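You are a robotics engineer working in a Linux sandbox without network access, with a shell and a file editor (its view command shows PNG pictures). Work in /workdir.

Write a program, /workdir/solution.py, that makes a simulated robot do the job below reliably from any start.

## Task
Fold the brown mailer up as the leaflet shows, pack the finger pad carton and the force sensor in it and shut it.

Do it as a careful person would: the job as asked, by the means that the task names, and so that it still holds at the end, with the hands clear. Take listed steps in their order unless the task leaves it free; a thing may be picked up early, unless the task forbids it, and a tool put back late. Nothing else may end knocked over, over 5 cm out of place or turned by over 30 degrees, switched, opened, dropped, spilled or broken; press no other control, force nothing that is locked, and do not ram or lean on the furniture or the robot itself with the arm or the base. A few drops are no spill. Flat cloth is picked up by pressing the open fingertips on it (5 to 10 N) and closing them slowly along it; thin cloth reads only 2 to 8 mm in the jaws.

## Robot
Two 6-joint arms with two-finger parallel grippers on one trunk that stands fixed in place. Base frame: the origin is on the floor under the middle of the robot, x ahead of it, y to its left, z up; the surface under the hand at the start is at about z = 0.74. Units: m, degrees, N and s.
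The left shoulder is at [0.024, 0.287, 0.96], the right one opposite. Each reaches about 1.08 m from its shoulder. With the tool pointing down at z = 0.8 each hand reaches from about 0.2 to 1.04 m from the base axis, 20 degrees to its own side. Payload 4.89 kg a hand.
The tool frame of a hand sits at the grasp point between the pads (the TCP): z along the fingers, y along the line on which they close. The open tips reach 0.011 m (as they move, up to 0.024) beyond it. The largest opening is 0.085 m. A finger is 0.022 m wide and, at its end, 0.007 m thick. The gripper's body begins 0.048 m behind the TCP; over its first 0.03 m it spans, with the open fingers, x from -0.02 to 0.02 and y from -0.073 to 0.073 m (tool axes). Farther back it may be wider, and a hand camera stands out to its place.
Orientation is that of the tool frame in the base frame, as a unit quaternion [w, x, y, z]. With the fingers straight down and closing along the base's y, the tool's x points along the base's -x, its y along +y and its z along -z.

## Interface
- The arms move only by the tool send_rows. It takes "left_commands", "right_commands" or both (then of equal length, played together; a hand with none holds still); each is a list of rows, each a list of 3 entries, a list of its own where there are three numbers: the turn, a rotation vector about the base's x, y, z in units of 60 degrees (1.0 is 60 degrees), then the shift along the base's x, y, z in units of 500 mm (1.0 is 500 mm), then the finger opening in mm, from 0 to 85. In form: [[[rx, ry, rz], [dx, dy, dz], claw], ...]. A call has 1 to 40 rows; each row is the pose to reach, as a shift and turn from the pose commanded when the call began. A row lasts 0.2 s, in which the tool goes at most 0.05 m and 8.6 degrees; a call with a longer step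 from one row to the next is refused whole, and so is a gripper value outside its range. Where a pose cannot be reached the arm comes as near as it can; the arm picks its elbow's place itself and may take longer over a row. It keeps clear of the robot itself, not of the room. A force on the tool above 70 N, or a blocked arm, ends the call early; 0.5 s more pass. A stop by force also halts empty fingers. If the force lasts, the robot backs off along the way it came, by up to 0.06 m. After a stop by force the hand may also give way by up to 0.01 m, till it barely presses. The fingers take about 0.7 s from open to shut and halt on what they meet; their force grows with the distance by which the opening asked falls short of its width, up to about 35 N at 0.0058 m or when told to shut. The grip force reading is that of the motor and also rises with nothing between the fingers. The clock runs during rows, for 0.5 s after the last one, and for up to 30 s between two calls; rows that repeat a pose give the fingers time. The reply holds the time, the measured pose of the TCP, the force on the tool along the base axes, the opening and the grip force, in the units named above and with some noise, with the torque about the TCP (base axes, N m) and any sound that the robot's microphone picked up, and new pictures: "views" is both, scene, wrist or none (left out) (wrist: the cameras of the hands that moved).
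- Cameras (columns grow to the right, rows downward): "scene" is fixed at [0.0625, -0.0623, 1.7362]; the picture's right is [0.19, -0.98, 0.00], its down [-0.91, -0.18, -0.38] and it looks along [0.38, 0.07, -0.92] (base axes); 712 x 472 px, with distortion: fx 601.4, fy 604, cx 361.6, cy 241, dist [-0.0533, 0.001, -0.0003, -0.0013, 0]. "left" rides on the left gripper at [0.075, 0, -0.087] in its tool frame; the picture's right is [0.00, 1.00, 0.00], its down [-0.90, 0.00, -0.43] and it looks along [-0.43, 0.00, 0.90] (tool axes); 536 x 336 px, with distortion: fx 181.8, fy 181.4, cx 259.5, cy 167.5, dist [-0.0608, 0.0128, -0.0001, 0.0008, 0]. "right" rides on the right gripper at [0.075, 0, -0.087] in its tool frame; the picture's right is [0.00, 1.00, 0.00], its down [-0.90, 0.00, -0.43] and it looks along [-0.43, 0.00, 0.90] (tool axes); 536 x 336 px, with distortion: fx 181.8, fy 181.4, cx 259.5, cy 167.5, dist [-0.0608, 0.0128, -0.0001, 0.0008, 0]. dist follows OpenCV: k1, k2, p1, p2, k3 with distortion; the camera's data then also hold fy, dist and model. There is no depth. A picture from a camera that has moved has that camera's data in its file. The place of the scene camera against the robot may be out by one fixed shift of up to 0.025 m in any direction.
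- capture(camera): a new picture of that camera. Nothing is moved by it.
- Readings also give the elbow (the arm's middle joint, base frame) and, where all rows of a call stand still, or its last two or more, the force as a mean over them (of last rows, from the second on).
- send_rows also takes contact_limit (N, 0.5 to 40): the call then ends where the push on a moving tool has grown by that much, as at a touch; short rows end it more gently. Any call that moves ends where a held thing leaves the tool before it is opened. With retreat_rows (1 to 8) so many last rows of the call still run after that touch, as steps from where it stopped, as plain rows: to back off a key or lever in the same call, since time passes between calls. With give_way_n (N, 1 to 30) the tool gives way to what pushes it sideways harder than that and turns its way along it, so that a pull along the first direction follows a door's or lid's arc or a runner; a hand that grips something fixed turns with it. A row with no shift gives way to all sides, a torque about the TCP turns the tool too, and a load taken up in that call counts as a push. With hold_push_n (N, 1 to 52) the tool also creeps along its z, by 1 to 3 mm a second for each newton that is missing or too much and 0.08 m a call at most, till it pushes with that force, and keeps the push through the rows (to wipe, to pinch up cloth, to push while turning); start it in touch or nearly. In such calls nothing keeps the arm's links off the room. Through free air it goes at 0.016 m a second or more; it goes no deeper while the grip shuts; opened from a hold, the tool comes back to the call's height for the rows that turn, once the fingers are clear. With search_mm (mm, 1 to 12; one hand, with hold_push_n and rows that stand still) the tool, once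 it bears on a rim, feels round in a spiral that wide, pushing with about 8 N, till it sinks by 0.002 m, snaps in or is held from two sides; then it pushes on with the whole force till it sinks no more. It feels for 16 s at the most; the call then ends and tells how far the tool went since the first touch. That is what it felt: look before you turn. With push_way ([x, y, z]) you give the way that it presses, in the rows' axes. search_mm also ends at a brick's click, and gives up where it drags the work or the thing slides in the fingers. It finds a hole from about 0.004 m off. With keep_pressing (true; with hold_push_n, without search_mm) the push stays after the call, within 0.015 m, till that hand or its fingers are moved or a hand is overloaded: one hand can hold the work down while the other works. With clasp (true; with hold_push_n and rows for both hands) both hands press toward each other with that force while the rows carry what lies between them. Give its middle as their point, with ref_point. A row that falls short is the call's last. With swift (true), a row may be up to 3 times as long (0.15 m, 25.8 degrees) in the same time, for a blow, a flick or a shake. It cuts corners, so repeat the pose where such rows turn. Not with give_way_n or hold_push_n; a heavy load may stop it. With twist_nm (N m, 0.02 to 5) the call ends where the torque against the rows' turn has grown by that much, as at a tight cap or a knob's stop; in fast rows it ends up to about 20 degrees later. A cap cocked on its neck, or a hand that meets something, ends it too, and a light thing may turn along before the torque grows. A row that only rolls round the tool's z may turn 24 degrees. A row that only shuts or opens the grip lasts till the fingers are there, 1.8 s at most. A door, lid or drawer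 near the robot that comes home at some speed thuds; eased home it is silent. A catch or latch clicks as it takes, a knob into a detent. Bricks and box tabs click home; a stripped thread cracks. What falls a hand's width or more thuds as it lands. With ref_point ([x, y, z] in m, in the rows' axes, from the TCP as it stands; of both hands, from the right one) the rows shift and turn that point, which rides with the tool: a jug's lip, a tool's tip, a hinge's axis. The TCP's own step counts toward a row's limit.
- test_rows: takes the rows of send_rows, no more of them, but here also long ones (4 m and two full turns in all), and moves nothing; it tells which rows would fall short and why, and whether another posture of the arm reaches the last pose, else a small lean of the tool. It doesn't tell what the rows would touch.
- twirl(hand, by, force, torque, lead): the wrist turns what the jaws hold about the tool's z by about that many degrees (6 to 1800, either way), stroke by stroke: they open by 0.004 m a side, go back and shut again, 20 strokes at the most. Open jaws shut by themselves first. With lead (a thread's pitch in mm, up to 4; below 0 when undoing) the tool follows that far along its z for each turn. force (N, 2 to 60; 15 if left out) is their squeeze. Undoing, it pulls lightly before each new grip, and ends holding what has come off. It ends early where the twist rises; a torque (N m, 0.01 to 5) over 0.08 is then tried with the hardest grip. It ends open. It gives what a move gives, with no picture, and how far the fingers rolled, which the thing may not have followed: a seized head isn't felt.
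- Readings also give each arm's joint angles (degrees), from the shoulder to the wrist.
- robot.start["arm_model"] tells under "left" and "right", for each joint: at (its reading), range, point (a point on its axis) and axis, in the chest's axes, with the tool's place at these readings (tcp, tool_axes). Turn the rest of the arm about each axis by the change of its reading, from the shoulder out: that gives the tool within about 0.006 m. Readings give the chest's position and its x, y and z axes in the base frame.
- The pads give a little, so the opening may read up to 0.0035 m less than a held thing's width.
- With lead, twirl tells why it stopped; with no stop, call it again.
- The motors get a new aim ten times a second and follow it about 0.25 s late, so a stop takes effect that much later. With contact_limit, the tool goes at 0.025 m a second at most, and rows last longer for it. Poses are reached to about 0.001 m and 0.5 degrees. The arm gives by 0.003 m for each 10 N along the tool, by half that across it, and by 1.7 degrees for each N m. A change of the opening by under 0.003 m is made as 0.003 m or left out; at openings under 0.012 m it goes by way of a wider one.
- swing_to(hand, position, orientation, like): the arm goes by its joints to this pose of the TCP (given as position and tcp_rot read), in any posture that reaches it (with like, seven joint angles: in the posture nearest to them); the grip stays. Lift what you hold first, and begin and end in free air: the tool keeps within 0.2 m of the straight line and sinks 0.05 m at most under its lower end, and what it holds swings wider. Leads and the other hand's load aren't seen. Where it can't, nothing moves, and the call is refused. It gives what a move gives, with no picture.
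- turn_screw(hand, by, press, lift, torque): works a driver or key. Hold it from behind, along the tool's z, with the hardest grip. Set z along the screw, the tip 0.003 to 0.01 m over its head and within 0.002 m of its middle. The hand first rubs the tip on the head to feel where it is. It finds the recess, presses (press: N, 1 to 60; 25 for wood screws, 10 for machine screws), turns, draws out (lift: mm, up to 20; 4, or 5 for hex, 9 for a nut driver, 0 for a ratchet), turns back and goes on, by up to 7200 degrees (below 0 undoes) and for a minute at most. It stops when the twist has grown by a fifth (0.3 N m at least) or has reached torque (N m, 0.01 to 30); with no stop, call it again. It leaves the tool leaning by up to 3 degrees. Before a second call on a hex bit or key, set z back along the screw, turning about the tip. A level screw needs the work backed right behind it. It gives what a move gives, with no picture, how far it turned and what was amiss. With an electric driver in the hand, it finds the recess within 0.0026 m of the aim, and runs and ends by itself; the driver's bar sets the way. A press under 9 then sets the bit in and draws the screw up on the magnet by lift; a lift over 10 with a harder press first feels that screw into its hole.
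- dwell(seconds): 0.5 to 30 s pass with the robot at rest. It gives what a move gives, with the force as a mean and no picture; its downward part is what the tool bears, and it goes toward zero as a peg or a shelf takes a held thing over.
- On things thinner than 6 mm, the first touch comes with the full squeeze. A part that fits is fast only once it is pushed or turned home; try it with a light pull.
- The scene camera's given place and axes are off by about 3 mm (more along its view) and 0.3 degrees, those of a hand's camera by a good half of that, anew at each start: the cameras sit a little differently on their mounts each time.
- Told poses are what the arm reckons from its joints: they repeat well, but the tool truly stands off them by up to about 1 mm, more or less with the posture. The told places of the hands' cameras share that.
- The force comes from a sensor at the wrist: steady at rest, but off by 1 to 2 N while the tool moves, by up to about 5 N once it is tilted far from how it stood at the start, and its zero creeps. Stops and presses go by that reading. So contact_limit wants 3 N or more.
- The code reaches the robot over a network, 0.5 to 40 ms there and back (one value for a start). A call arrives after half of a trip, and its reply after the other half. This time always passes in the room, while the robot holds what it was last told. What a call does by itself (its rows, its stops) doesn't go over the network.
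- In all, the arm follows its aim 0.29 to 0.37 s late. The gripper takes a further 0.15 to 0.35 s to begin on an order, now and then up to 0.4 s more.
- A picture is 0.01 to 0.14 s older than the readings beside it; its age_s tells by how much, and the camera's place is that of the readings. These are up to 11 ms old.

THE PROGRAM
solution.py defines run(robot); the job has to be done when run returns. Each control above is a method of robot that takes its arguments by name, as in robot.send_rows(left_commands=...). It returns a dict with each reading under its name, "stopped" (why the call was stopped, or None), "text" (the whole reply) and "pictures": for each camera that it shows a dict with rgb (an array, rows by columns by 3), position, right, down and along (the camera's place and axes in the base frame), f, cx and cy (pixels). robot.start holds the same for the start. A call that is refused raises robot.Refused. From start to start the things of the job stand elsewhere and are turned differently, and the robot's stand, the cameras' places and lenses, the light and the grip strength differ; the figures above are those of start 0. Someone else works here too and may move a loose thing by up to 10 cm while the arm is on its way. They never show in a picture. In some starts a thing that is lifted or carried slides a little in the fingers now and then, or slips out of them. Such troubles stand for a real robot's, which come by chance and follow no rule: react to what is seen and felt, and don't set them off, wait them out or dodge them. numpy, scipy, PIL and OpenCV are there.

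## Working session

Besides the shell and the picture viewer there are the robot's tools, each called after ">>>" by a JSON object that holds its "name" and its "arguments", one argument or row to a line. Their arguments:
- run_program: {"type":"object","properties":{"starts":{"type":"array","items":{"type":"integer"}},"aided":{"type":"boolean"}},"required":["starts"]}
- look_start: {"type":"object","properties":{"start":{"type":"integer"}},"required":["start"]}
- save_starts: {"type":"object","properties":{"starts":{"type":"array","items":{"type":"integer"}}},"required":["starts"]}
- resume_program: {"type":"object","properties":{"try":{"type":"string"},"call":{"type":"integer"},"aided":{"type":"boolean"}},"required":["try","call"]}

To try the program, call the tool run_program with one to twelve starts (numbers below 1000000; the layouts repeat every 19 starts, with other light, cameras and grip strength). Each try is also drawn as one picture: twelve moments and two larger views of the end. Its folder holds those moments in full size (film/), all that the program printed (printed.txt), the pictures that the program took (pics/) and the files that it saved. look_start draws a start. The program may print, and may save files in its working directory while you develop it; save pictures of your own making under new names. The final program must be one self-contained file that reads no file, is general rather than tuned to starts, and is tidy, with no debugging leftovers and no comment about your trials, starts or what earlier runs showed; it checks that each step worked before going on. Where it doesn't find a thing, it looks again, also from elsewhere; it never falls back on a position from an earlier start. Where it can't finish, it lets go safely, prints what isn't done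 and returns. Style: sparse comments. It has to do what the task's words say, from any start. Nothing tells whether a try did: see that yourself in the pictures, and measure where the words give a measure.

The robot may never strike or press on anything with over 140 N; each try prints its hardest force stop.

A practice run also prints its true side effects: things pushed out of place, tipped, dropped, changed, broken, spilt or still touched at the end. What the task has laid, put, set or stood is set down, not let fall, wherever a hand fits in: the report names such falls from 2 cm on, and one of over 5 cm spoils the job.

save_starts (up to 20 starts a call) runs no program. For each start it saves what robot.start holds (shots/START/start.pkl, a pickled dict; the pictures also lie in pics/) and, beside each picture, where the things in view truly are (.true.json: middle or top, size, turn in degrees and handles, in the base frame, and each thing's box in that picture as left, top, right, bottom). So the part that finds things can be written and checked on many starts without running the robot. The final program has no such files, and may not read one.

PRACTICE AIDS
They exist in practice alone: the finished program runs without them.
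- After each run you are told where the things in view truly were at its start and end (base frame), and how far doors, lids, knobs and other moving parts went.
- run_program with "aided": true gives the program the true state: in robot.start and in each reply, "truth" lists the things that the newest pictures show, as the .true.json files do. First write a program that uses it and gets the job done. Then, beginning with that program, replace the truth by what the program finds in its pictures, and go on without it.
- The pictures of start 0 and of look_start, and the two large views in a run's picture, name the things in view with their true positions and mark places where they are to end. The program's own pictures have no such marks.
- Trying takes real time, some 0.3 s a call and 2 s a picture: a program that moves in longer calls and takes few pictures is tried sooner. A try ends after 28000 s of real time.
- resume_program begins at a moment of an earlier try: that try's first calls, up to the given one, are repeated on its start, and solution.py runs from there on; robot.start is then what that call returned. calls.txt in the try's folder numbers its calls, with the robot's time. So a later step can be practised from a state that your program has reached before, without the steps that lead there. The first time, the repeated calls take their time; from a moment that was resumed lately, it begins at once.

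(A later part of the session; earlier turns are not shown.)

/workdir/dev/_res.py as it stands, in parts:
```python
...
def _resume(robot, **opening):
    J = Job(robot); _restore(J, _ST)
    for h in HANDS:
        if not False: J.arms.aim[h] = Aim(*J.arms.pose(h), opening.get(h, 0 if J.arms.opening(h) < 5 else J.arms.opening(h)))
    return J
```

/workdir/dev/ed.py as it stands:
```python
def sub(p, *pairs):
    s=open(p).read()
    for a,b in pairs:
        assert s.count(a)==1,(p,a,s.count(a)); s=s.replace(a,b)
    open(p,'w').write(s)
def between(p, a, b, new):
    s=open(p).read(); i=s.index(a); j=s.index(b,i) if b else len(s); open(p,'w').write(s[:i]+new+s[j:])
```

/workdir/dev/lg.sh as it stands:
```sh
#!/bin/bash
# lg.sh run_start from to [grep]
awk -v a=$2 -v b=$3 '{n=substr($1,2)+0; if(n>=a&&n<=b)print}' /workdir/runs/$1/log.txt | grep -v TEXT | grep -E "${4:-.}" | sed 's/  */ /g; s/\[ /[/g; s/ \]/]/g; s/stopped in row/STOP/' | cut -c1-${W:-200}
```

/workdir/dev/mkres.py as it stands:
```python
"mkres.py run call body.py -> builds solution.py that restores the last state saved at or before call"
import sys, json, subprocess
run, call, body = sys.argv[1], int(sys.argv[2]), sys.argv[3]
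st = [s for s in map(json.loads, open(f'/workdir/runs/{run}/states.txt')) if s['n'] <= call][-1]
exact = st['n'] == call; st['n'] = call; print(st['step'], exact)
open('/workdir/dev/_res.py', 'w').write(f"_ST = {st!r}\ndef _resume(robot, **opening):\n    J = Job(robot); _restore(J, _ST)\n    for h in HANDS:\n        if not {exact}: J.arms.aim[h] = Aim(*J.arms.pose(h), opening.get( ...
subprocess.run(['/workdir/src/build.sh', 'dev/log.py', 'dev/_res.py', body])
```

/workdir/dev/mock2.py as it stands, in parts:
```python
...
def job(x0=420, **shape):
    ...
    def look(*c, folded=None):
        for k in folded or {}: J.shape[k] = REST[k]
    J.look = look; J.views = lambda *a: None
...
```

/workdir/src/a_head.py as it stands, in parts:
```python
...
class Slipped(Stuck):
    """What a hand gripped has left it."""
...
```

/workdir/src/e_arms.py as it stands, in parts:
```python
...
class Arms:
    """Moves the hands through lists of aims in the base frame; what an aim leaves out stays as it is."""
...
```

>>> {"name": "run_program", "arguments": {
  "starts": [8,7,2,13,14],
  "aided": true
}}

```text
start 8: the program ran to its end; ended at 395 s after 207 calls; force stops 0; side effects: spares mailer front is still touched; picture: runs/037_start8/film.png
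truly, at the start (base frame, m): brown mailer middle [0.497, -0.137, 0.741], turned -19.0 degrees; finger pad carton middle [0.406, -0.34, 0.749], turned -156.0 degrees; brown mailer inside top [0.498, -0.134, 0.743], turned -19.0 degrees; force sensor middle [0.467, 0.164, 0.749], turned 25.0 degrees; brown mailer tuck flap middle [0.572, 0.077, 0.741], turned to -0.0 degrees (shut 90.0, open 0.0); brown mailer right lid wing middle [0.646, -0.027, 0.741], turned to 0.0 degrees (shut 90.0, open 0.0); brown mailer lid middle [0.548, 0.009, 0.741], turned to -0.0 degrees (shut 90.0, open 0.0); brown mailer right back ear middle [0.626, -0.101, 0.741], turned to 0.0 degrees (shut 90.0, open 0.0); brown mailer back wall middle [0.523, -0.064, 0.741], turned to -0.0 degrees (shut 90.0, open 0.0); brown mailer left lid wing middle [0.448, 0.042, 0.741], turned to 0.0 degrees (shut 90.0, open 0.0); brown mailer left back ear middle [0.418, -0.029, 0.741], turned to 0.0 degrees (shut 90.0, open 0.0); brown mailer right outer wall middle [0.615, -0.178, 0.741], turned to -0.0 degrees (shut 90.0, open 0.0); brown mailer right wall top middle [0.648, -0.19, 0.741], turned to -0.0 degrees (shut 90.0, open 0.0); brown mailer right inner wall middle [0.68, -0.201, 0.741], turned to -0.0 degrees (shut 90.0, open 0.0); leaflet middle [0.887, -0.179, 0.873], turned -93.0 degrees; brown mailer right front ear middle [0.576, -0.246, 0.741], turned to -0.0 degrees (shut 90.0, open 0.0)
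truly, at the end (base frame, m): brown mailer middle [0.384, 0.001, 0.742], turned -107.0 degrees; finger pad carton middle [0.406, -0.34, 0.749], turned -156.0 degrees; brown mailer inside top [0.388, 0.0, 0.743], turned -107.0 degrees; force sensor middle [0.541, 0.209, 0.749], turned 26.0 degrees; brown mailer front wall middle [0.339, 0.015, 0.773], turned to 88.0 degrees (shut 90.0, open 0.0); brown mailer left front ear middle [0.385, 0.094, 0.772], turned to 93.4 degrees (shut 90.0, open 0.0); brown mailer left back ear middle [0.447, 0.078, 0.776], turned to 84.3 degrees (shut 90.0, open 0.0); brown mailer back wall middle [0.439, -0.016, 0.771], turned to 71.3 degrees (shut 90.0, open 0.0); brown mailer right inner wall middle [0.327, -0.184, 0.742], turned to 0.5 degrees (shut 90.0, open 0.0); brown mailer left outer wall middle [0.422, 0.121, 0.742], turned to 0.0 degrees (shut 90.0, open 0.0); brown mailer right lid wing middle [0.432, -0.123, 0.842], turned to -5.2 degrees (shut 90.0, open 0.0); brown mailer right wall top middle [0.337, -0.151, 0.742], turned to -0.5 degrees (shut 90.0, open 0.0); brown mailer right front ear middle [0.306, -0.09, 0.771], turned to -1.0 degrees (shut 90.0, open 0.0); brown mailer right back ear middle [0.406, -0.121, 0.77], turned to -1.0 degrees (shut 90.0, open 0.0); brown mailer right outer wall middle [0.347, -0.118, 0.742], turned to 0.2 degrees (shut 90.0, open 0.0); brown mailer lid middle [0.462, -0.023, 0.844], turned to 0.5 degrees (shut 90.0, open 0.0)
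truly, parts that move: brown mailer tuck flap turns from 90 (shut) to 0 (open) degrees: -0 at the start, -0 to 3 on the way, 1.3 at the end; brown mailer right lid wing turns from 90 (shut) to 0 (open) degrees: 0 at the start, -8.4 to 0.8 on the way, -5.2 at the end; brown mailer lid turns from 90 (shut) to 0 (open) degrees: -0 at the start, -0 to 13.7 on the way, 0.5 at the end; brown mailer right back ear turns from 90 (shut) to 0 (open) degrees: 0 at the start, -4.2 to 0.2 on the way, -1 at the end; brown mailer back wall turns from 90 (shut) to 0 (open) degrees: -0 at the start, -0.9 to 120 on the way, 71.3 at the end; brown mailer left lid wing turns from 90 (shut) to 0 (open) degrees: 0 at the start, 0 to 2.1 on the way, 0.5 at the end; brown mailer left back ear turns from 90 (shut) to 0 (open) degrees: 0 at the start, -4.2 to 146.3 on the way, 84.3 at the end; brown mailer right outer wall turns from 90 (shut) to 0 (open) degrees: -0 at the start, -0.7 to 2.1 on the way, 0.2 at the end
[155] STUCK fold_ear right front out of reach
[155] STUCK fold_ears right out of reach
[168] STUCK fold_ear right front out of reach
[168] STUCK fold_ears right out of reach
[181] STUCK fold_ear right front out of reach
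[181] STUCK fold_ears right out of reach
[194] STUCK fold_ear right front out of reach
[194] STUCK fold_ears right out of reach
[207] STUCK fold_ear right front out of reach
[207] STUCK fold_ears right out of reach
stuck out of reach

start 7: the program ran to its end; ended at 344 s after 159 calls; force stops 0; side effects: spares mailer front is still touched; picture: runs/037_start7/film.png
truly, at the start (base frame, m): brown mailer middle [0.472, 0.091, 0.741], turned -96.0 degrees; finger pad carton middle [0.645, -0.217, 0.749], turned 154.0 degrees; brown mailer inside top [0.476, 0.091, 0.743], turned -96.0 degrees; force sensor middle [0.596, 0.273, 0.749], turned 17.0 degrees; brown mailer right inner wall middle [0.451, -0.102, 0.741], turned to -0.0 degrees (shut 90.0, open 0.0); brown mailer right wall top middle [0.454, -0.068, 0.741], turned to -0.0 degrees (shut 90.0, open 0.0); brown mailer right back ear middle [0.536, -0.027, 0.741], turned to 0.0 degrees (shut 90.0, open 0.0); brown mailer right outer wall middle [0.458, -0.033, 0.741], turned to -0.0 degrees (shut 90.0, open 0.0); brown mailer right lid wing middle [0.613, -0.03, 0.741], turned to 0.0 degrees (shut 90.0, open 0.0); brown mailer left inner wall middle [0.493, 0.284, 0.741], turned to -0.0 degrees (shut 90.0, open 0.0); brown mailer left wall top middle [0.489, 0.25, 0.741], turned to -0.0 degrees (shut 90.0, open 0.0); brown mailer right front ear middle [0.384, -0.01, 0.741], turned to -0.0 degrees (shut 90.0, open 0.0); brown mailer left back ear middle [0.56, 0.192, 0.741], turned to 0.0 degrees (shut 90.0, open 0.0); brown mailer left outer wall middle [0.485, 0.215, 0.741], turned to -0.0 degrees (shut 90.0, open 0.0); brown mailer left lid wing middle [0.636, 0.178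, 0.741], turned to 0.0 degrees (shut 90.0, open 0.0); pen pot middle [0.848, 0.63, 0.789], turned -90.0 degrees
truly, at the end (base frame, m): brown mailer middle [0.373, 0.0, 0.742], turned -103.0 degrees; finger pad carton middle [0.645, -0.217, 0.749], turned 154.0 degrees; brown mailer inside top [0.377, -0.001, 0.743], turned -103.0 degrees; force sensor middle [0.596, 0.273, 0.749], turned 17.0 degrees; brown mailer front wall middle [0.327, 0.01, 0.773], turned to 87.7 degrees (shut 90.0, open 0.0); brown mailer left front ear middle [0.366, 0.093, 0.772], turned to 91.8 degrees (shut 90.0, open 0.0); brown mailer right inner wall middle [0.331, -0.189, 0.742], turned to 0.6 degrees (shut 90.0, open 0.0); brown mailer right wall top middle [0.338, -0.156, 0.742], turned to -0.6 degrees (shut 90.0, open 0.0); brown mailer right front ear middle [0.302, -0.097, 0.771], turned to -1.0 degrees (shut 90.0, open 0.0); brown mailer left back ear middle [0.43, 0.081, 0.776], turned to 85.6 degrees (shut 90.0, open 0.0); brown mailer right outer wall middle [0.346, -0.122, 0.742], turned to 0.3 degrees (shut 90.0, open 0.0); brown mailer back wall middle [0.429, -0.013, 0.771], turned to 71.0 degrees (shut 90.0, open 0.0); brown mailer right back ear middle [0.404, -0.12, 0.77], turned to -1.1 degrees (shut 90.0, open 0.0); brown mailer left outer wall middle [0.401, 0.122, 0.742], turned to 0.1 degrees (shut 90.0, open 0.0); brown mailer right lid wing middle [0.433, -0.121, 0.842], turned to -9.7 degrees (shut 90.0, open 0.0); brown mailer lid middle [0.453, -0.018, 0.844], turned to 0.5 degrees (shut 90.0, open 0.0)
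truly, parts that move: brown mailer right inner wall turns from 90 (shut) to 0 (open) degrees: -0 at the start, -0 to 0.9 on the way, 0.6 at the end; brown mailer right wall top turns from 90 (shut) to 0 (open) degrees: -0 at the start, -0.7 to 1.1 on the way, -0.6 at the end; brown mailer right back ear turns from 90 (shut) to 0 (open) degrees: 0 at the start, -3.2 to 0.1 on the way, -1.1 at the end; brown mailer right outer wall turns from 90 (shut) to 0 (open) degrees: -0 at the start, -0.6 to 1.8 on the way, 0.3 at the end; brown mailer right lid wing turns from 90 (shut) to 0 (open) degrees: 0 at the start, -14.7 to 0.2 on the way, -9.7 at the end; brown mailer left inner wall turns from 90 (shut) to 0 (open) degrees: -0 at the start, -5.5 to 2.9 on the way, 0.5 at the end; brown mailer left wall top turns from 90 (shut) to 0 (open) degrees: -0 at the start, -5 to 2.3 on the way, 0.8 at the end; brown mailer right front ear turns from 90 (shut) to 0 (open) degrees: -0 at the start, -6 to -0 on the way, -1 at the end
[107] STUCK fold_ear right front out of reach
[107] STUCK fold_ears right out of reach
[120] STUCK fold_ear right front out of reach
[120] STUCK fold_ears right out of reach
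[133] STUCK fold_ear right front out of reach
[133] STUCK fold_ears right out of reach
[146] STUCK fold_ear right front out of reach
[146] STUCK fold_ears right out of reach
[159] STUCK fold_ear right front out of reach
[159] STUCK fold_ears right out of reach
stuck out of reach

start 2: the program ran to its end; ended at 448 s after 207 calls; force stops 0; side effects: none; picture: runs/037_start2/film.png
truly, at the start (base frame, m): brown mailer middle [0.443, 0.109, 0.741], turned -108.0 degrees; finger pad carton middle [0.451, -0.216, 0.749], turned -5.0 degrees; brown mailer inside top [0.447, 0.108, 0.743], turned -108.0 degrees; force sensor middle [0.448, 0.352, 0.749], turned -107.0 degrees; brown mailer right lid wing middle [0.557, -0.039, 0.741], turned to 0.0 degrees (shut 90.0, open 0.0); brown mailer left inner wall middle [0.504, 0.293, 0.741], turned to -0.0 degrees (shut 90.0, open 0.0); brown mailer right back ear middle [0.481, -0.02, 0.741], turned to 0.0 degrees (shut 90.0, open 0.0); brown mailer left wall top middle [0.494, 0.261, 0.741], turned to -0.0 degrees (shut 90.0, open 0.0); brown mailer left back ear middle [0.551, 0.19, 0.741], turned to 0.0 degrees (shut 90.0, open 0.0); brown mailer left outer wall middle [0.483, 0.228, 0.741], turned to -0.0 degrees (shut 90.0, open 0.0); brown mailer right inner wall middle [0.383, -0.075, 0.741], turned to -0.0 degrees (shut 90.0, open 0.0); brown mailer left lid wing middle [0.622, 0.16, 0.741], turned to 0.0 degrees (shut 90.0, open 0.0); brown mailer right wall top middle [0.393, -0.043, 0.741], turned to -0.0 degrees (shut 90.0, open 0.0); brown mailer right outer wall middle [0.404, -0.01, 0.741], turned to -0.0 degrees (shut 90.0, open 0.0); brown mailer lid middle [0.59, 0.061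, 0.741], turned to -0.0 degrees (shut 90.0, open 0.0); brown mailer tuck flap middle [0.659, 0.038, 0.741], turned to -0.0 degrees (shut 90.0, open 0.0)
truly, at the end (base frame, m): brown mailer middle [0.419, 0.001, 0.741], turned -88.0 degrees; finger pad carton middle [0.549, -0.259, 0.749], turned -90.0 degrees; brown mailer inside top [0.423, 0.001, 0.743], turned -88.0 degrees; force sensor middle [0.412, 0.39, 0.749], turned -106.0 degrees; brown mailer left wall top middle [0.414, 0.135, 0.793], turned to 45.3 degrees (shut 90.0, open 0.0); brown mailer right wall top middle [0.424, -0.132, 0.794], turned to 47.9 degrees (shut 90.0, open 0.0); brown mailer right lid wing middle [0.493, -0.101, 0.846], turned to -3.5 degrees (shut 90.0, open 0.0); brown mailer left lid wing middle [0.483, 0.108, 0.846], turned to 0.1 degrees (shut 90.0, open 0.0); brown mailer left inner wall middle [0.415, 0.106, 0.807], turned to 63.9 degrees (shut 90.0, open 0.0); brown mailer right inner wall middle [0.423, -0.102, 0.807], turned to 63.2 degrees (shut 90.0, open 0.0); brown mailer right outer wall middle [0.424, -0.112, 0.766], turned to 50.8 degrees (shut 90.0, open 0.0); brown mailer left outer wall middle [0.415, 0.115, 0.766], turned to 49.6 degrees (shut 90.0, open 0.0); brown mailer left front ear middle [0.385, 0.09, 0.774], turned to 88.3 degrees (shut 90.0, open 0.0); brown mailer right front ear middle [0.392, -0.091, 0.774], turned to 87.2 degrees (shut 90.0, open 0.0); brown mailer right back ear middle [0.456, -0.089, 0.775], turned to 85.0 degrees (shut 90.0, open 0.0); brown mailer left back ear middle [0.449, 0.094, 0.775], turned to 85.1 degrees (shut 90.0, open 0.0)
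truly, parts that move: brown mailer right lid wing turns from 90 (shut) to 0 (open) degrees: 0 at the start, -6.2 to 0.1 on the way, -3.5 at the end; brown mailer left inner wall turns from 90 (shut) to 0 (open) degrees: -0 at the start, -6 to 110.4 on the way, 63.9 at the end; brown mailer right back ear turns from 90 (shut) to 0 (open) degrees: 0 at the start, -4.2 to 146.1 on the way, 85 at the end; brown mailer left wall top turns from 90 (shut) to 0 (open) degrees: -0 at the start, -5.5 to 88.6 on the way, 45.3 at the end; brown mailer left back ear turns from 90 (shut) to 0 (open) degrees: 0 at the start, -4.2 to 147.3 on the way, 85.1 at the end; brown mailer left outer wall turns from 90 (shut) to 0 (open) degrees: -0 at the start, -2.9 to 90.4 on the way, 49.6 at the end; brown mailer right inner wall turns from 90 (shut) to 0 (open) degrees: -0 at the start, -0 to 111.2 on the way, 63.2 at the end; brown mailer left lid wing turns from 90 (shut) to 0 (open) degrees: 0 at the start, 0 to 1.6 on the way, 0.1 at the end
clicks 0
[203] STUCK roll_side left the left outer wall stands at 49 degrees
[207] STUCK look  the mailer was not seen where it should be
stuck the mailer was not seen where it should be

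start 13: the program ran to its end; ended at 645 s after 297 calls; force stops 0; side effects: none; picture: runs/037_start13/film.png
truly, at the start (base frame, m): brown mailer middle [0.534, -0.009, 0.741], turned 118.0 degrees; finger pad carton middle [0.42, -0.347, 0.749], turned -6.0 degrees; brown mailer inside top [0.53, -0.011, 0.743], turned 118.0 degrees; force sensor middle [0.428, 0.228, 0.749], turned -7.0 degrees; brown mailer right front ear middle [0.548, 0.124, 0.741], turned to -0.0 degrees (shut 90.0, open 0.0); brown mailer right wall top middle [0.458, 0.131, 0.741], turned to -0.0 degrees (shut 90.0, open 0.0); brown mailer right outer wall middle [0.474, 0.101, 0.741], turned to -0.0 degrees (shut 90.0, open 0.0); brown mailer right inner wall middle [0.441, 0.161, 0.741], turned to -0.0 degrees (shut 90.0, open 0.0); brown mailer front wall middle [0.602, 0.028, 0.741], turned to 0.0 degrees (shut 90.0, open 0.0); brown mailer left lid wing middle [0.448, -0.174, 0.741], turned to 0.0 degrees (shut 90.0, open 0.0); brown mailer left back ear middle [0.519, -0.142, 0.741], turned to 0.0 degrees (shut 90.0, open 0.0); brown mailer left inner wall middle [0.626, -0.18, 0.741], turned to -0.0 degrees (shut 90.0, open 0.0); brown mailer right back ear middle [0.414, 0.051, 0.741], turned to 0.0 degrees (shut 90.0, open 0.0); brown mailer left wall top middle [0.609, -0.15, 0.741], turned to -0.0 degrees (shut 90.0, open 0.0); brown mailer left outer wall middle [0.593, -0.119, 0.741], turned to -0.0 degrees (shut 90.0, open 0.0); brown mailer left front ear middle [0.653, -0.07, 0.741], turned to -0.0 degrees (shut 90.0, open 0.0)
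truly, at the end (base frame, m): brown mailer right wall top middle [0.394, -0.09, 0.804], turned to 93.8 degrees (shut 90.0, open 0.0); brown mailer left wall top middle [0.39, 0.091, 0.804], turned to 93.9 degrees (shut 90.0, open 0.0); brown mailer right outer wall middle [0.394, -0.093, 0.773], turned to 89.6 degrees (shut 90.0, open 0.0); brown mailer left outer wall middle [0.39, 0.094, 0.773], turned to 89.6 degrees (shut 90.0, open 0.0); brown mailer right lid wing middle [0.396, -0.081, 0.78], turned to 91.0 degrees (shut 90.0, open 0.0); brown mailer left lid wing middle [0.392, 0.082, 0.78], turned to 91.9 degrees (shut 90.0, open 0.0); brown mailer right inner wall middle [0.394, -0.086, 0.773], turned to 85.6 degrees (shut 90.0, open 0.0); brown mailer left inner wall middle [0.39, 0.087, 0.773], turned to 85.4 degrees (shut 90.0, open 0.0); brown mailer lid middle [0.392, 0.001, 0.802], turned to 91.5 degrees (shut 90.0, open 0.0); brown mailer front wall middle [0.345, -0.001, 0.773], turned to 89.2 degrees (shut 90.0, open 0.0); brown mailer back wall middle [0.438, 0.002, 0.773], turned to 91.2 degrees (shut 90.0, open 0.0)
truly, parts that move: brown mailer right front ear turns from 90 (shut) to 0 (open) degrees: -0 at the start, -6 to 157.7 on the way, 89.4 at the end; brown mailer right wall top turns from 90 (shut) to 0 (open) degrees: -0 at the start, -0.8 to 98.9 on the way, 93.8 at the end; brown mailer right outer wall turns from 90 (shut) to 0 (open) degrees: -0 at the start, -1 to 90.4 on the way, 89.6 at the end; brown mailer right inner wall turns from 90 (shut) to 0 (open) degrees: -0 at the start, -0 to 101.1 on the way, 85.6 at the end; brown mailer front wall turns from 90 (shut) to 0 (open) degrees: 0 at the start, 0 to 139 on the way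, 89.2 at the end; brown mailer left lid wing turns from 90 (shut) to 0 (open) degrees: 0 at the start, -0.3 to 157 on the way, 91.9 at the end; brown mailer left back ear turns from 90 (shut) to 0 (open) degrees: 0 at the start, -3 to 146.3 on the way, 89.4 at the end; brown mailer left inner wall turns from 90 (shut) to 0 (open) degrees: -0 at the start, -5.9 to 105.2 on the way, 85.4 at the end
clicks 1
clicks 1
[215] STUCK pack finger pad carton the right hand lost its grip
done 645.1

start 14: the program ran to its end; ended at 308 s after 159 calls; force stops 1, the hardest at 70 N; side effects: none; picture: runs/037_start14/film.png
truly, at the start (base frame, m): brown mailer middle [0.385, -0.097, 0.741], turned -98.0 degrees; finger pad carton middle [0.488, -0.315, 0.749], turned -12.0 degrees; brown mailer inside top [0.389, -0.097, 0.743], turned -98.0 degrees; force sensor middle [0.512, 0.138, 0.749], turned -30.0 degrees; brown mailer left inner wall middle [0.411, 0.095, 0.741], turned to -0.0 degrees (shut 90.0, open 0.0); brown mailer left back ear middle [0.476, 0.002, 0.741], turned to 0.0 degrees (shut 90.0, open 0.0); brown mailer left wall top middle [0.407, 0.062, 0.741], turned to -0.0 degrees (shut 90.0, open 0.0); brown mailer left lid wing middle [0.552, -0.014, 0.741], turned to 0.0 degrees (shut 90.0, open 0.0); brown mailer left outer wall middle [0.402, 0.027, 0.741], turned to -0.0 degrees (shut 90.0, open 0.0); brown mailer left front ear middle [0.324, 0.023, 0.741], turned to -0.0 degrees (shut 90.0, open 0.0); brown mailer right lid wing middle [0.523, -0.221, 0.741], turned to 0.0 degrees (shut 90.0, open 0.0); brown mailer lid middle [0.538, -0.117, 0.741], turned to -0.0 degrees (shut 90.0, open 0.0); brown mailer back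 wall middle [0.463, -0.107, 0.741], turned to -0.0 degrees (shut 90.0, open 0.0); leaflet middle [0.79, -0.082, 0.873], turned -96.0 degrees; brown mailer tuck flap middle [0.61, -0.127, 0.741], turned to -0.0 degrees (shut 90.0, open 0.0); brown mailer right back ear middle [0.446, -0.216, 0.741], turned to 0.0 degrees (shut 90.0, open 0.0)
truly, at the end (base frame, m): brown mailer middle [0.352, -0.072, 0.782], turned -112.0 degrees; finger pad carton middle [0.521, -0.35, 0.749], turned -90.0 degrees; force sensor middle [0.561, 0.2, 0.749], turned -30.0 degrees; brown mailer right front ear middle [0.308, -0.173, 0.842], turned to -0.9 degrees (shut 90.0, open 0.0); brown mailer right inner wall middle [0.279, -0.251, 0.782], turned to 0.2 degrees (shut 90.0, open 0.0); brown mailer right wall top middle [0.291, -0.22, 0.782], turned to -0.2 degrees (shut 90.0, open 0.0); brown mailer right outer wall middle [0.305, -0.188, 0.782], turned to -0.0 degrees (shut 90.0, open 0.0); brown mailer left inner wall middle [0.426, 0.107, 0.783], turned to 0.5 degrees (shut 90.0, open 0.0); brown mailer right back ear middle [0.36, -0.194, 0.744], turned to -0.3 degrees (shut 90.0, open 0.0); brown mailer left wall top middle [0.413, 0.076, 0.782], turned to 0.4 degrees (shut 90.0, open 0.0); brown mailer front wall middle [0.351, -0.071, 0.843], turned to 78.3 degrees (shut 90.0, open 0.0); brown mailer left outer wall middle [0.399, 0.044, 0.782], turned to 0.7 degrees (shut 90.0, open 0.0); brown mailer right lid wing middle [0.434, -0.218, 0.747], turned to -9.6 degrees (shut 90.0, open 0.0); brown mailer left front ear middle [0.396, 0.006, 0.827], turned to 92.5 degrees (shut 90.0, open 0.0); brown mailer back wall middle [0.403, -0.093, 0.744], turned to 63.3 degrees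 (shut 90.0, open 0.0); brown mailer left back ear middle [0.435, -0.006, 0.764], turned to 83.8 degrees (shut 90.0, open 0.0)
truly, parts that move: brown mailer left inner wall turns from 90 (shut) to 0 (open) degrees: -0 at the start, -4.5 to 3.1 on the way, 0.5 at the end; brown mailer left back ear turns from 90 (shut) to 0 (open) degrees: 0 at the start, 0 to 146.3 on the way, 83.8 at the end; brown mailer left wall top turns from 90 (shut) to 0 (open) degrees: -0 at the start, -4 to 3 on the way, 0.4 at the end; brown mailer left lid wing turns from 90 (shut) to 0 (open) degrees: 0 at the start, 0 to 2.4 on the way, 0 at the end; brown mailer left outer wall turns from 90 (shut) to 0 (open) degrees: -0 at the start, -2.6 to 3.6 on the way, 0.7 at the end; brown mailer left front ear turns from 90 (shut) to 0 (open) degrees: -0 at the start, -5.9 to 158.7 on the way, 92.5 at the end; brown mailer right lid wing turns from 90 (shut) to 0 (open) degrees: 0 at the start, -16.4 to 0.7 on the way, -9.6 at the end; brown mailer lid turns from 90 (shut) to 0 (open) degrees: -0 at the start, -0 to 8.9 on the way, 0.3 at the end
[135] STUCK fold_ear right front out of reach
[135] STUCK fold_ears right out of reach
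[146] STUCK hold_front left the left hand missed the card
[146] STUCK fold_ears right the left hand missed the card
[153] STUCK hold_front left stopped in row 20 (left hand): the force on the tool passed its limit at 70 N (the readings are from
[153] STUCK fold_ears right stopped in row 20 (left hand): the force on the tool passed its limit at 70 N (the readings are from
[159] STUCK look  the mailer was not seen where it should be
stuck the mailer was not seen where it should be
```

```bash
cd /workdir
sed -i 's/for k in folded or {}: J.shape\[k\] = REST\[k\]/for k in folded or {}: J.shape[k] = REST.get(k, 90)/' dev/mock2.py
W=130 dev/lg.sh 037_start7 70 104 | grep -v "^.*> " | cut -c1-170; for s in 8 14 13 2; do W=230 dev/lg.sh 037_start$s 0 300 "look.*bw=" | head -1; done
```

```text
[70 146s] raise_back 970 s 4 l [-55.5 189.8 111.8] o0.0 F[-0.4 1.4 -1.3] r [35.2 -0.4 98.9] o0.0 F[0.3 0.1 -0.1] 
[71 150s] fold_back 979 s 13 l [-55.6 189.9 111.9] o0.0 F[-0.2 1.6 -1.2] r [190.4 0.4 129.6] o70.1 F[0.6 0.8 -0.1] 
[72 151s] press_at 864 s 3 l [-55.7 190. 111.8] o0.0 F[-0.4 1.6 -1.6] r [189.6 -0.3 28.1] o70.1 F[0.5 0.1 0.] 
[73 153s] press_at 865 s 1 l [-55.6 189.9 111.9] o0.0 F[-0.5 1.5 -1.6] r [189.5 0.2 6.1] o70.1 F[1. 0.4 0.6] 
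[74 156s] press_at 866 s 13 l [-55.8 189.5 112.1] o0.0 F[-0.8 1.5 -1.5] r [189.6 -1.4 0.4] o74.8 F[-6.7 0.7 25.1] 
[75 163s] sweep_bar 949 s 26 l [-55.4 -99. 108.4] o0.0 F[0.1 1.1 1.3] r [189.5 -0.7 0.3] o73.6 F[-5.6 -0.5 23.8] 
[76 169s] sweep_bar 950 d l [-55.4 -99. 108.5] o0.0 F[-0.1 0.9 1.4] r [189.5 -0.7 0.3] o73.6 F[-5.3 -0.5 23.8] 
[77 172s] sweep_bar 951 s 12 l [-55.7 122.9 165.2] o0.0 F[-1.2 1.4 -1.4] r [189.5 -0.5 0.3] o73.6 F[-4.5 -0.5 23.7] 
[78 174s] fold_back 982 s 6 l [-220.2 39.9 199.8] o0.0 F[-0.6 0.8 -0.9] r [189.5 -0.6 0.2] o73.6 F[-4.7 -0.5 24.5] 
[79 176s] fold_back 983 s 4 l [-220. 40.3 199.8] o0.0 F[0.1 1.4 -0.9] r [190.5 0.1 79.6] o80.0 F[0.4 0.2 -0.4] STOP 3 (right hand)
[80 177s] fold_back 983 s 2 l [-220.2 40.1 199.7] o0.0 F[-0.3 1. -0.2] r [189.8 -1.8 114.4] o70.3 F[-0.2 0.2 -0.3] 
[81 180s] rest 680 s 16 l [-240. -9.8 174.9] o0.0 F[0.2 0.3 -0.1] r [240. -9.1 174.8] o0.0 F[1.8 -1.3 0.3] 
[84 180s] look [375.1 -4.4 -102.3] fw=81.6 bw=78.0 l=2.0 t=0.3 agree 0.62 doubt [0.2 0.2 0. 0.3 0.4 0.8 0.8] fits 2 | ERR [-1.4 -0
[85 186s] grip_front 884 s 14 l [-244. -19.8 174.8] o0.0 F[0.2 0.2 0.] r [28.3 -57.5 76.3] o34.8 F[1. -1.1 1.3] 
[86 188s] grip_front 885 s 1 l [-244. -19.8 174.8] o0.0 F[0.1 0. 0.] r [28.8 -51.7 37.8] o34.8 F[1. -1.1 0.7] 
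[87 190s] grip_card 879 s 2 l [-243.9 -19.8 174.8] o0.0 F[0.2 0.1 0.] r [28.4 -51.5 36.9] o2.9 F[1.5 -1. 0.8] 
[88 191s] hold_front 890 s 2 l [-244. -19.8 174.9] o0.0 F[0. 0.2 0.1] r [27.8 -47.3 37.4] o2.9 F[0.5 -0.6 1.1] 
[89 195s] fold_ear 998 s 18 l [-109.8 -72.1 21.6] o0.0 F[-1.1 1.3 -0.9] r [27.9 -47.4 37.3] o2.9 F[1. -1. 0.5] 
[90 200s] fold_ear 1000 s 23 l [-64.9 -26.2 21.8] o0.0 F[0.9 1.8 -2.] r [28.1 -47.6 37.5] o2.9 F[-0.4 -1.4 1.4] 
[91 206s] fold_ear 1001 d l [-65.3 -26.4 21.8] o0.0 F[0.8 1.6 -1.3] r [27.9 -47.5 37.4] o3.2 F[0.2 -0.9 0.7] 
[92 208s] fold_ear 1002 s 8 l [-150.2 -14.8 34.8] o0.0 F[-0.8 1. -1.1] r [27.8 -47.3 37.4] o2.9 F[1.2 -1.1 0.5] 
[93 211s] fold_ear 998 s 10 l [-110.8 74. 22.] o0.0 F[0. 1.8 -1.3] r [28. -47.2 37.3] o2.9 F[0.7 -1.5 0.8] 
[94 216s] fold_ear 1000 s 23 l [-65. 29.8 21.6] o0.0 F[-1.4 2.1 -0.8] r [28. -47.1 37.5] o2.9 F[1.5 -1.8 1.] 
[95 222s] fold_ear 1001 d l [-65. 29.8 21.4] o0.0 F[-1.6 1.9 -0.8] r [28. -47.2 37.4] o2.9 F[1.2 -2. 0.8] 
[96 224s] fold_ear 1002 s 8 l [-149.9 15. 35.4] o0.0 F[-0.7 0.7 -1.9] r [27.9 -47.3 37.4] o2.9 F[1.2 -1.1 0.6] 
[97 226s] fold_ears 1009 s 3 l [-150.2 15.2 87.1] o0.0 F[-0.3 1.5 -1.9] r [27.9 -47.4 37.4] o2.9 F[1.5 -1. 0.3] 
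[98 229s] free_front 893 s 8 l [-150. 15.2 87.1] o0.0 F[-0.5 1.6 -1.8] r [28.2 -58.3 122.] o34.8 F[1.1 -1.1 -0.3] 
[99 233s] rest 680 s 18 l [-240.2 -9.9 174.7] o0.0 F[-0.7 0.8 -0.7] r [239.4 -9.2 174.5] o0.0 F[1.8 -1.3 0.3] 
[102 233s] look [374.6 -2.9 -102.] fw=82.5 bw=69.7 l=0.9 t=0.1 lfe=85.0 lbe=85.0 agree 0.57 doubt [0.2 0.2 0.1 0.3 0.6 1. 1.1] fit
[103 237s] grip_front 884 s 15 l [-28.3 -56.6 76.5] o34.8 F[-0.8 0.6 0.5] r [240.8 -9.7 174.6] o0.0 F[1.8 -1.5 0.5] 
[104 239s] grip_front 885 s 1 l [-28.3 -51. 38.7] o34.8 F[-0.2 0.7 0.3] r [240.7 -9.8 174.6] o0.0 F[1.8 -1.3 0.4] 
[132 238s] look [386.2 -3. -106.2] fw=82.4 bw=78.1 l=2.5 t=0.9 agree 0.60 doubt [0.2 0.2 0.1 0.3 0.5 0.8 0.8] fits 2 | ERR [-0.8 -0.3 0.2] z-0 t0 rlw=-5.0
[112 205s] look [349.8 -16.8 -98.5] fw=80.8 bw=74.6 l=1.8 t=-0.4 agree 0.60 doubt [0.1 0.2 0. 0.3 0.4 0.8 0.9] fits 2 | ERR [-0.8 -0.3 -0.2] z-0 t0 rlw=-10.2
[98 203s] look [396. 0.1 -88.6] fw=82.4 bw=77.1 l=2.7 t=1.6 agree 0.56 doubt [0.2 0.3 0.1 0.3 0.5 0.8 0.9] fits 1 | ERR [-0.8 0.1 0.2] z-0 t0 rlw=-8.2
[110 214s] look [417.4 0.1 -89.3] fw=82.1 bw=77.9 l=2.4 t=0.8 agree 0.65 doubt [0.2 0.3 0.1 0.3 0.5 0.8 0.8] fits 1 | ERR [0.5 0.5 0.4] z-0 t0 rlw=-3.3
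```

```bash
cd /workdir && ls src dev runs | head -120 && wc -l src/*.py
```

```text
dev:
_res.py
chk.py
e1.py
e2.py
e3.py
e4.py
e5.py
e6.py
e7.py
ed.py
job1.py
job2.py
job3.py
job4.py
job4_ok.py
lg.sh
lib0.py
log.py
m.py
mkres.py
mock.py
mock2.py
model.py
r1.py
sheet.py
t_cal.py
t_mock.py
t_out.py
vis0.py
vt.py
x.py

runs:
002_start0
003_start0
004_start0
005_start0
006_start0
007_start0
008_start0
009_start0
010_start0
011_start0
012_start0
013_start7
014_start7
015_start7
016_start7
017_start7
018_start7
019_start14
019_start2
019_start26
019_start9
020_start7
021_start7
022_start7
023_start7
024_start7
025_start7
026_start7
027_start7
028_start7
029_start7
030_start7
031_start7
032_start7
033_start7
034_start1
034_start11
034_start13
034_start14
034_start16
034_start17
034_start2
034_start4
034_start5
034_start8
035_start13
035_start2
035_start7
035_start8
036_start2
037_start13
037_start14
037_start2
037_start7
037_start8

src:
a_head.py
b_model.py
build.sh
c_see.py
d_items.py
e_arms.py
f_job.py
g_fold.py
   57 src/a_head.py
   79 src/b_model.py
  182 src/c_see.py
   88 src/d_items.py
  161 src/e_arms.py
  281 src/f_job.py
  366 src/g_fold.py
 1214 total
```

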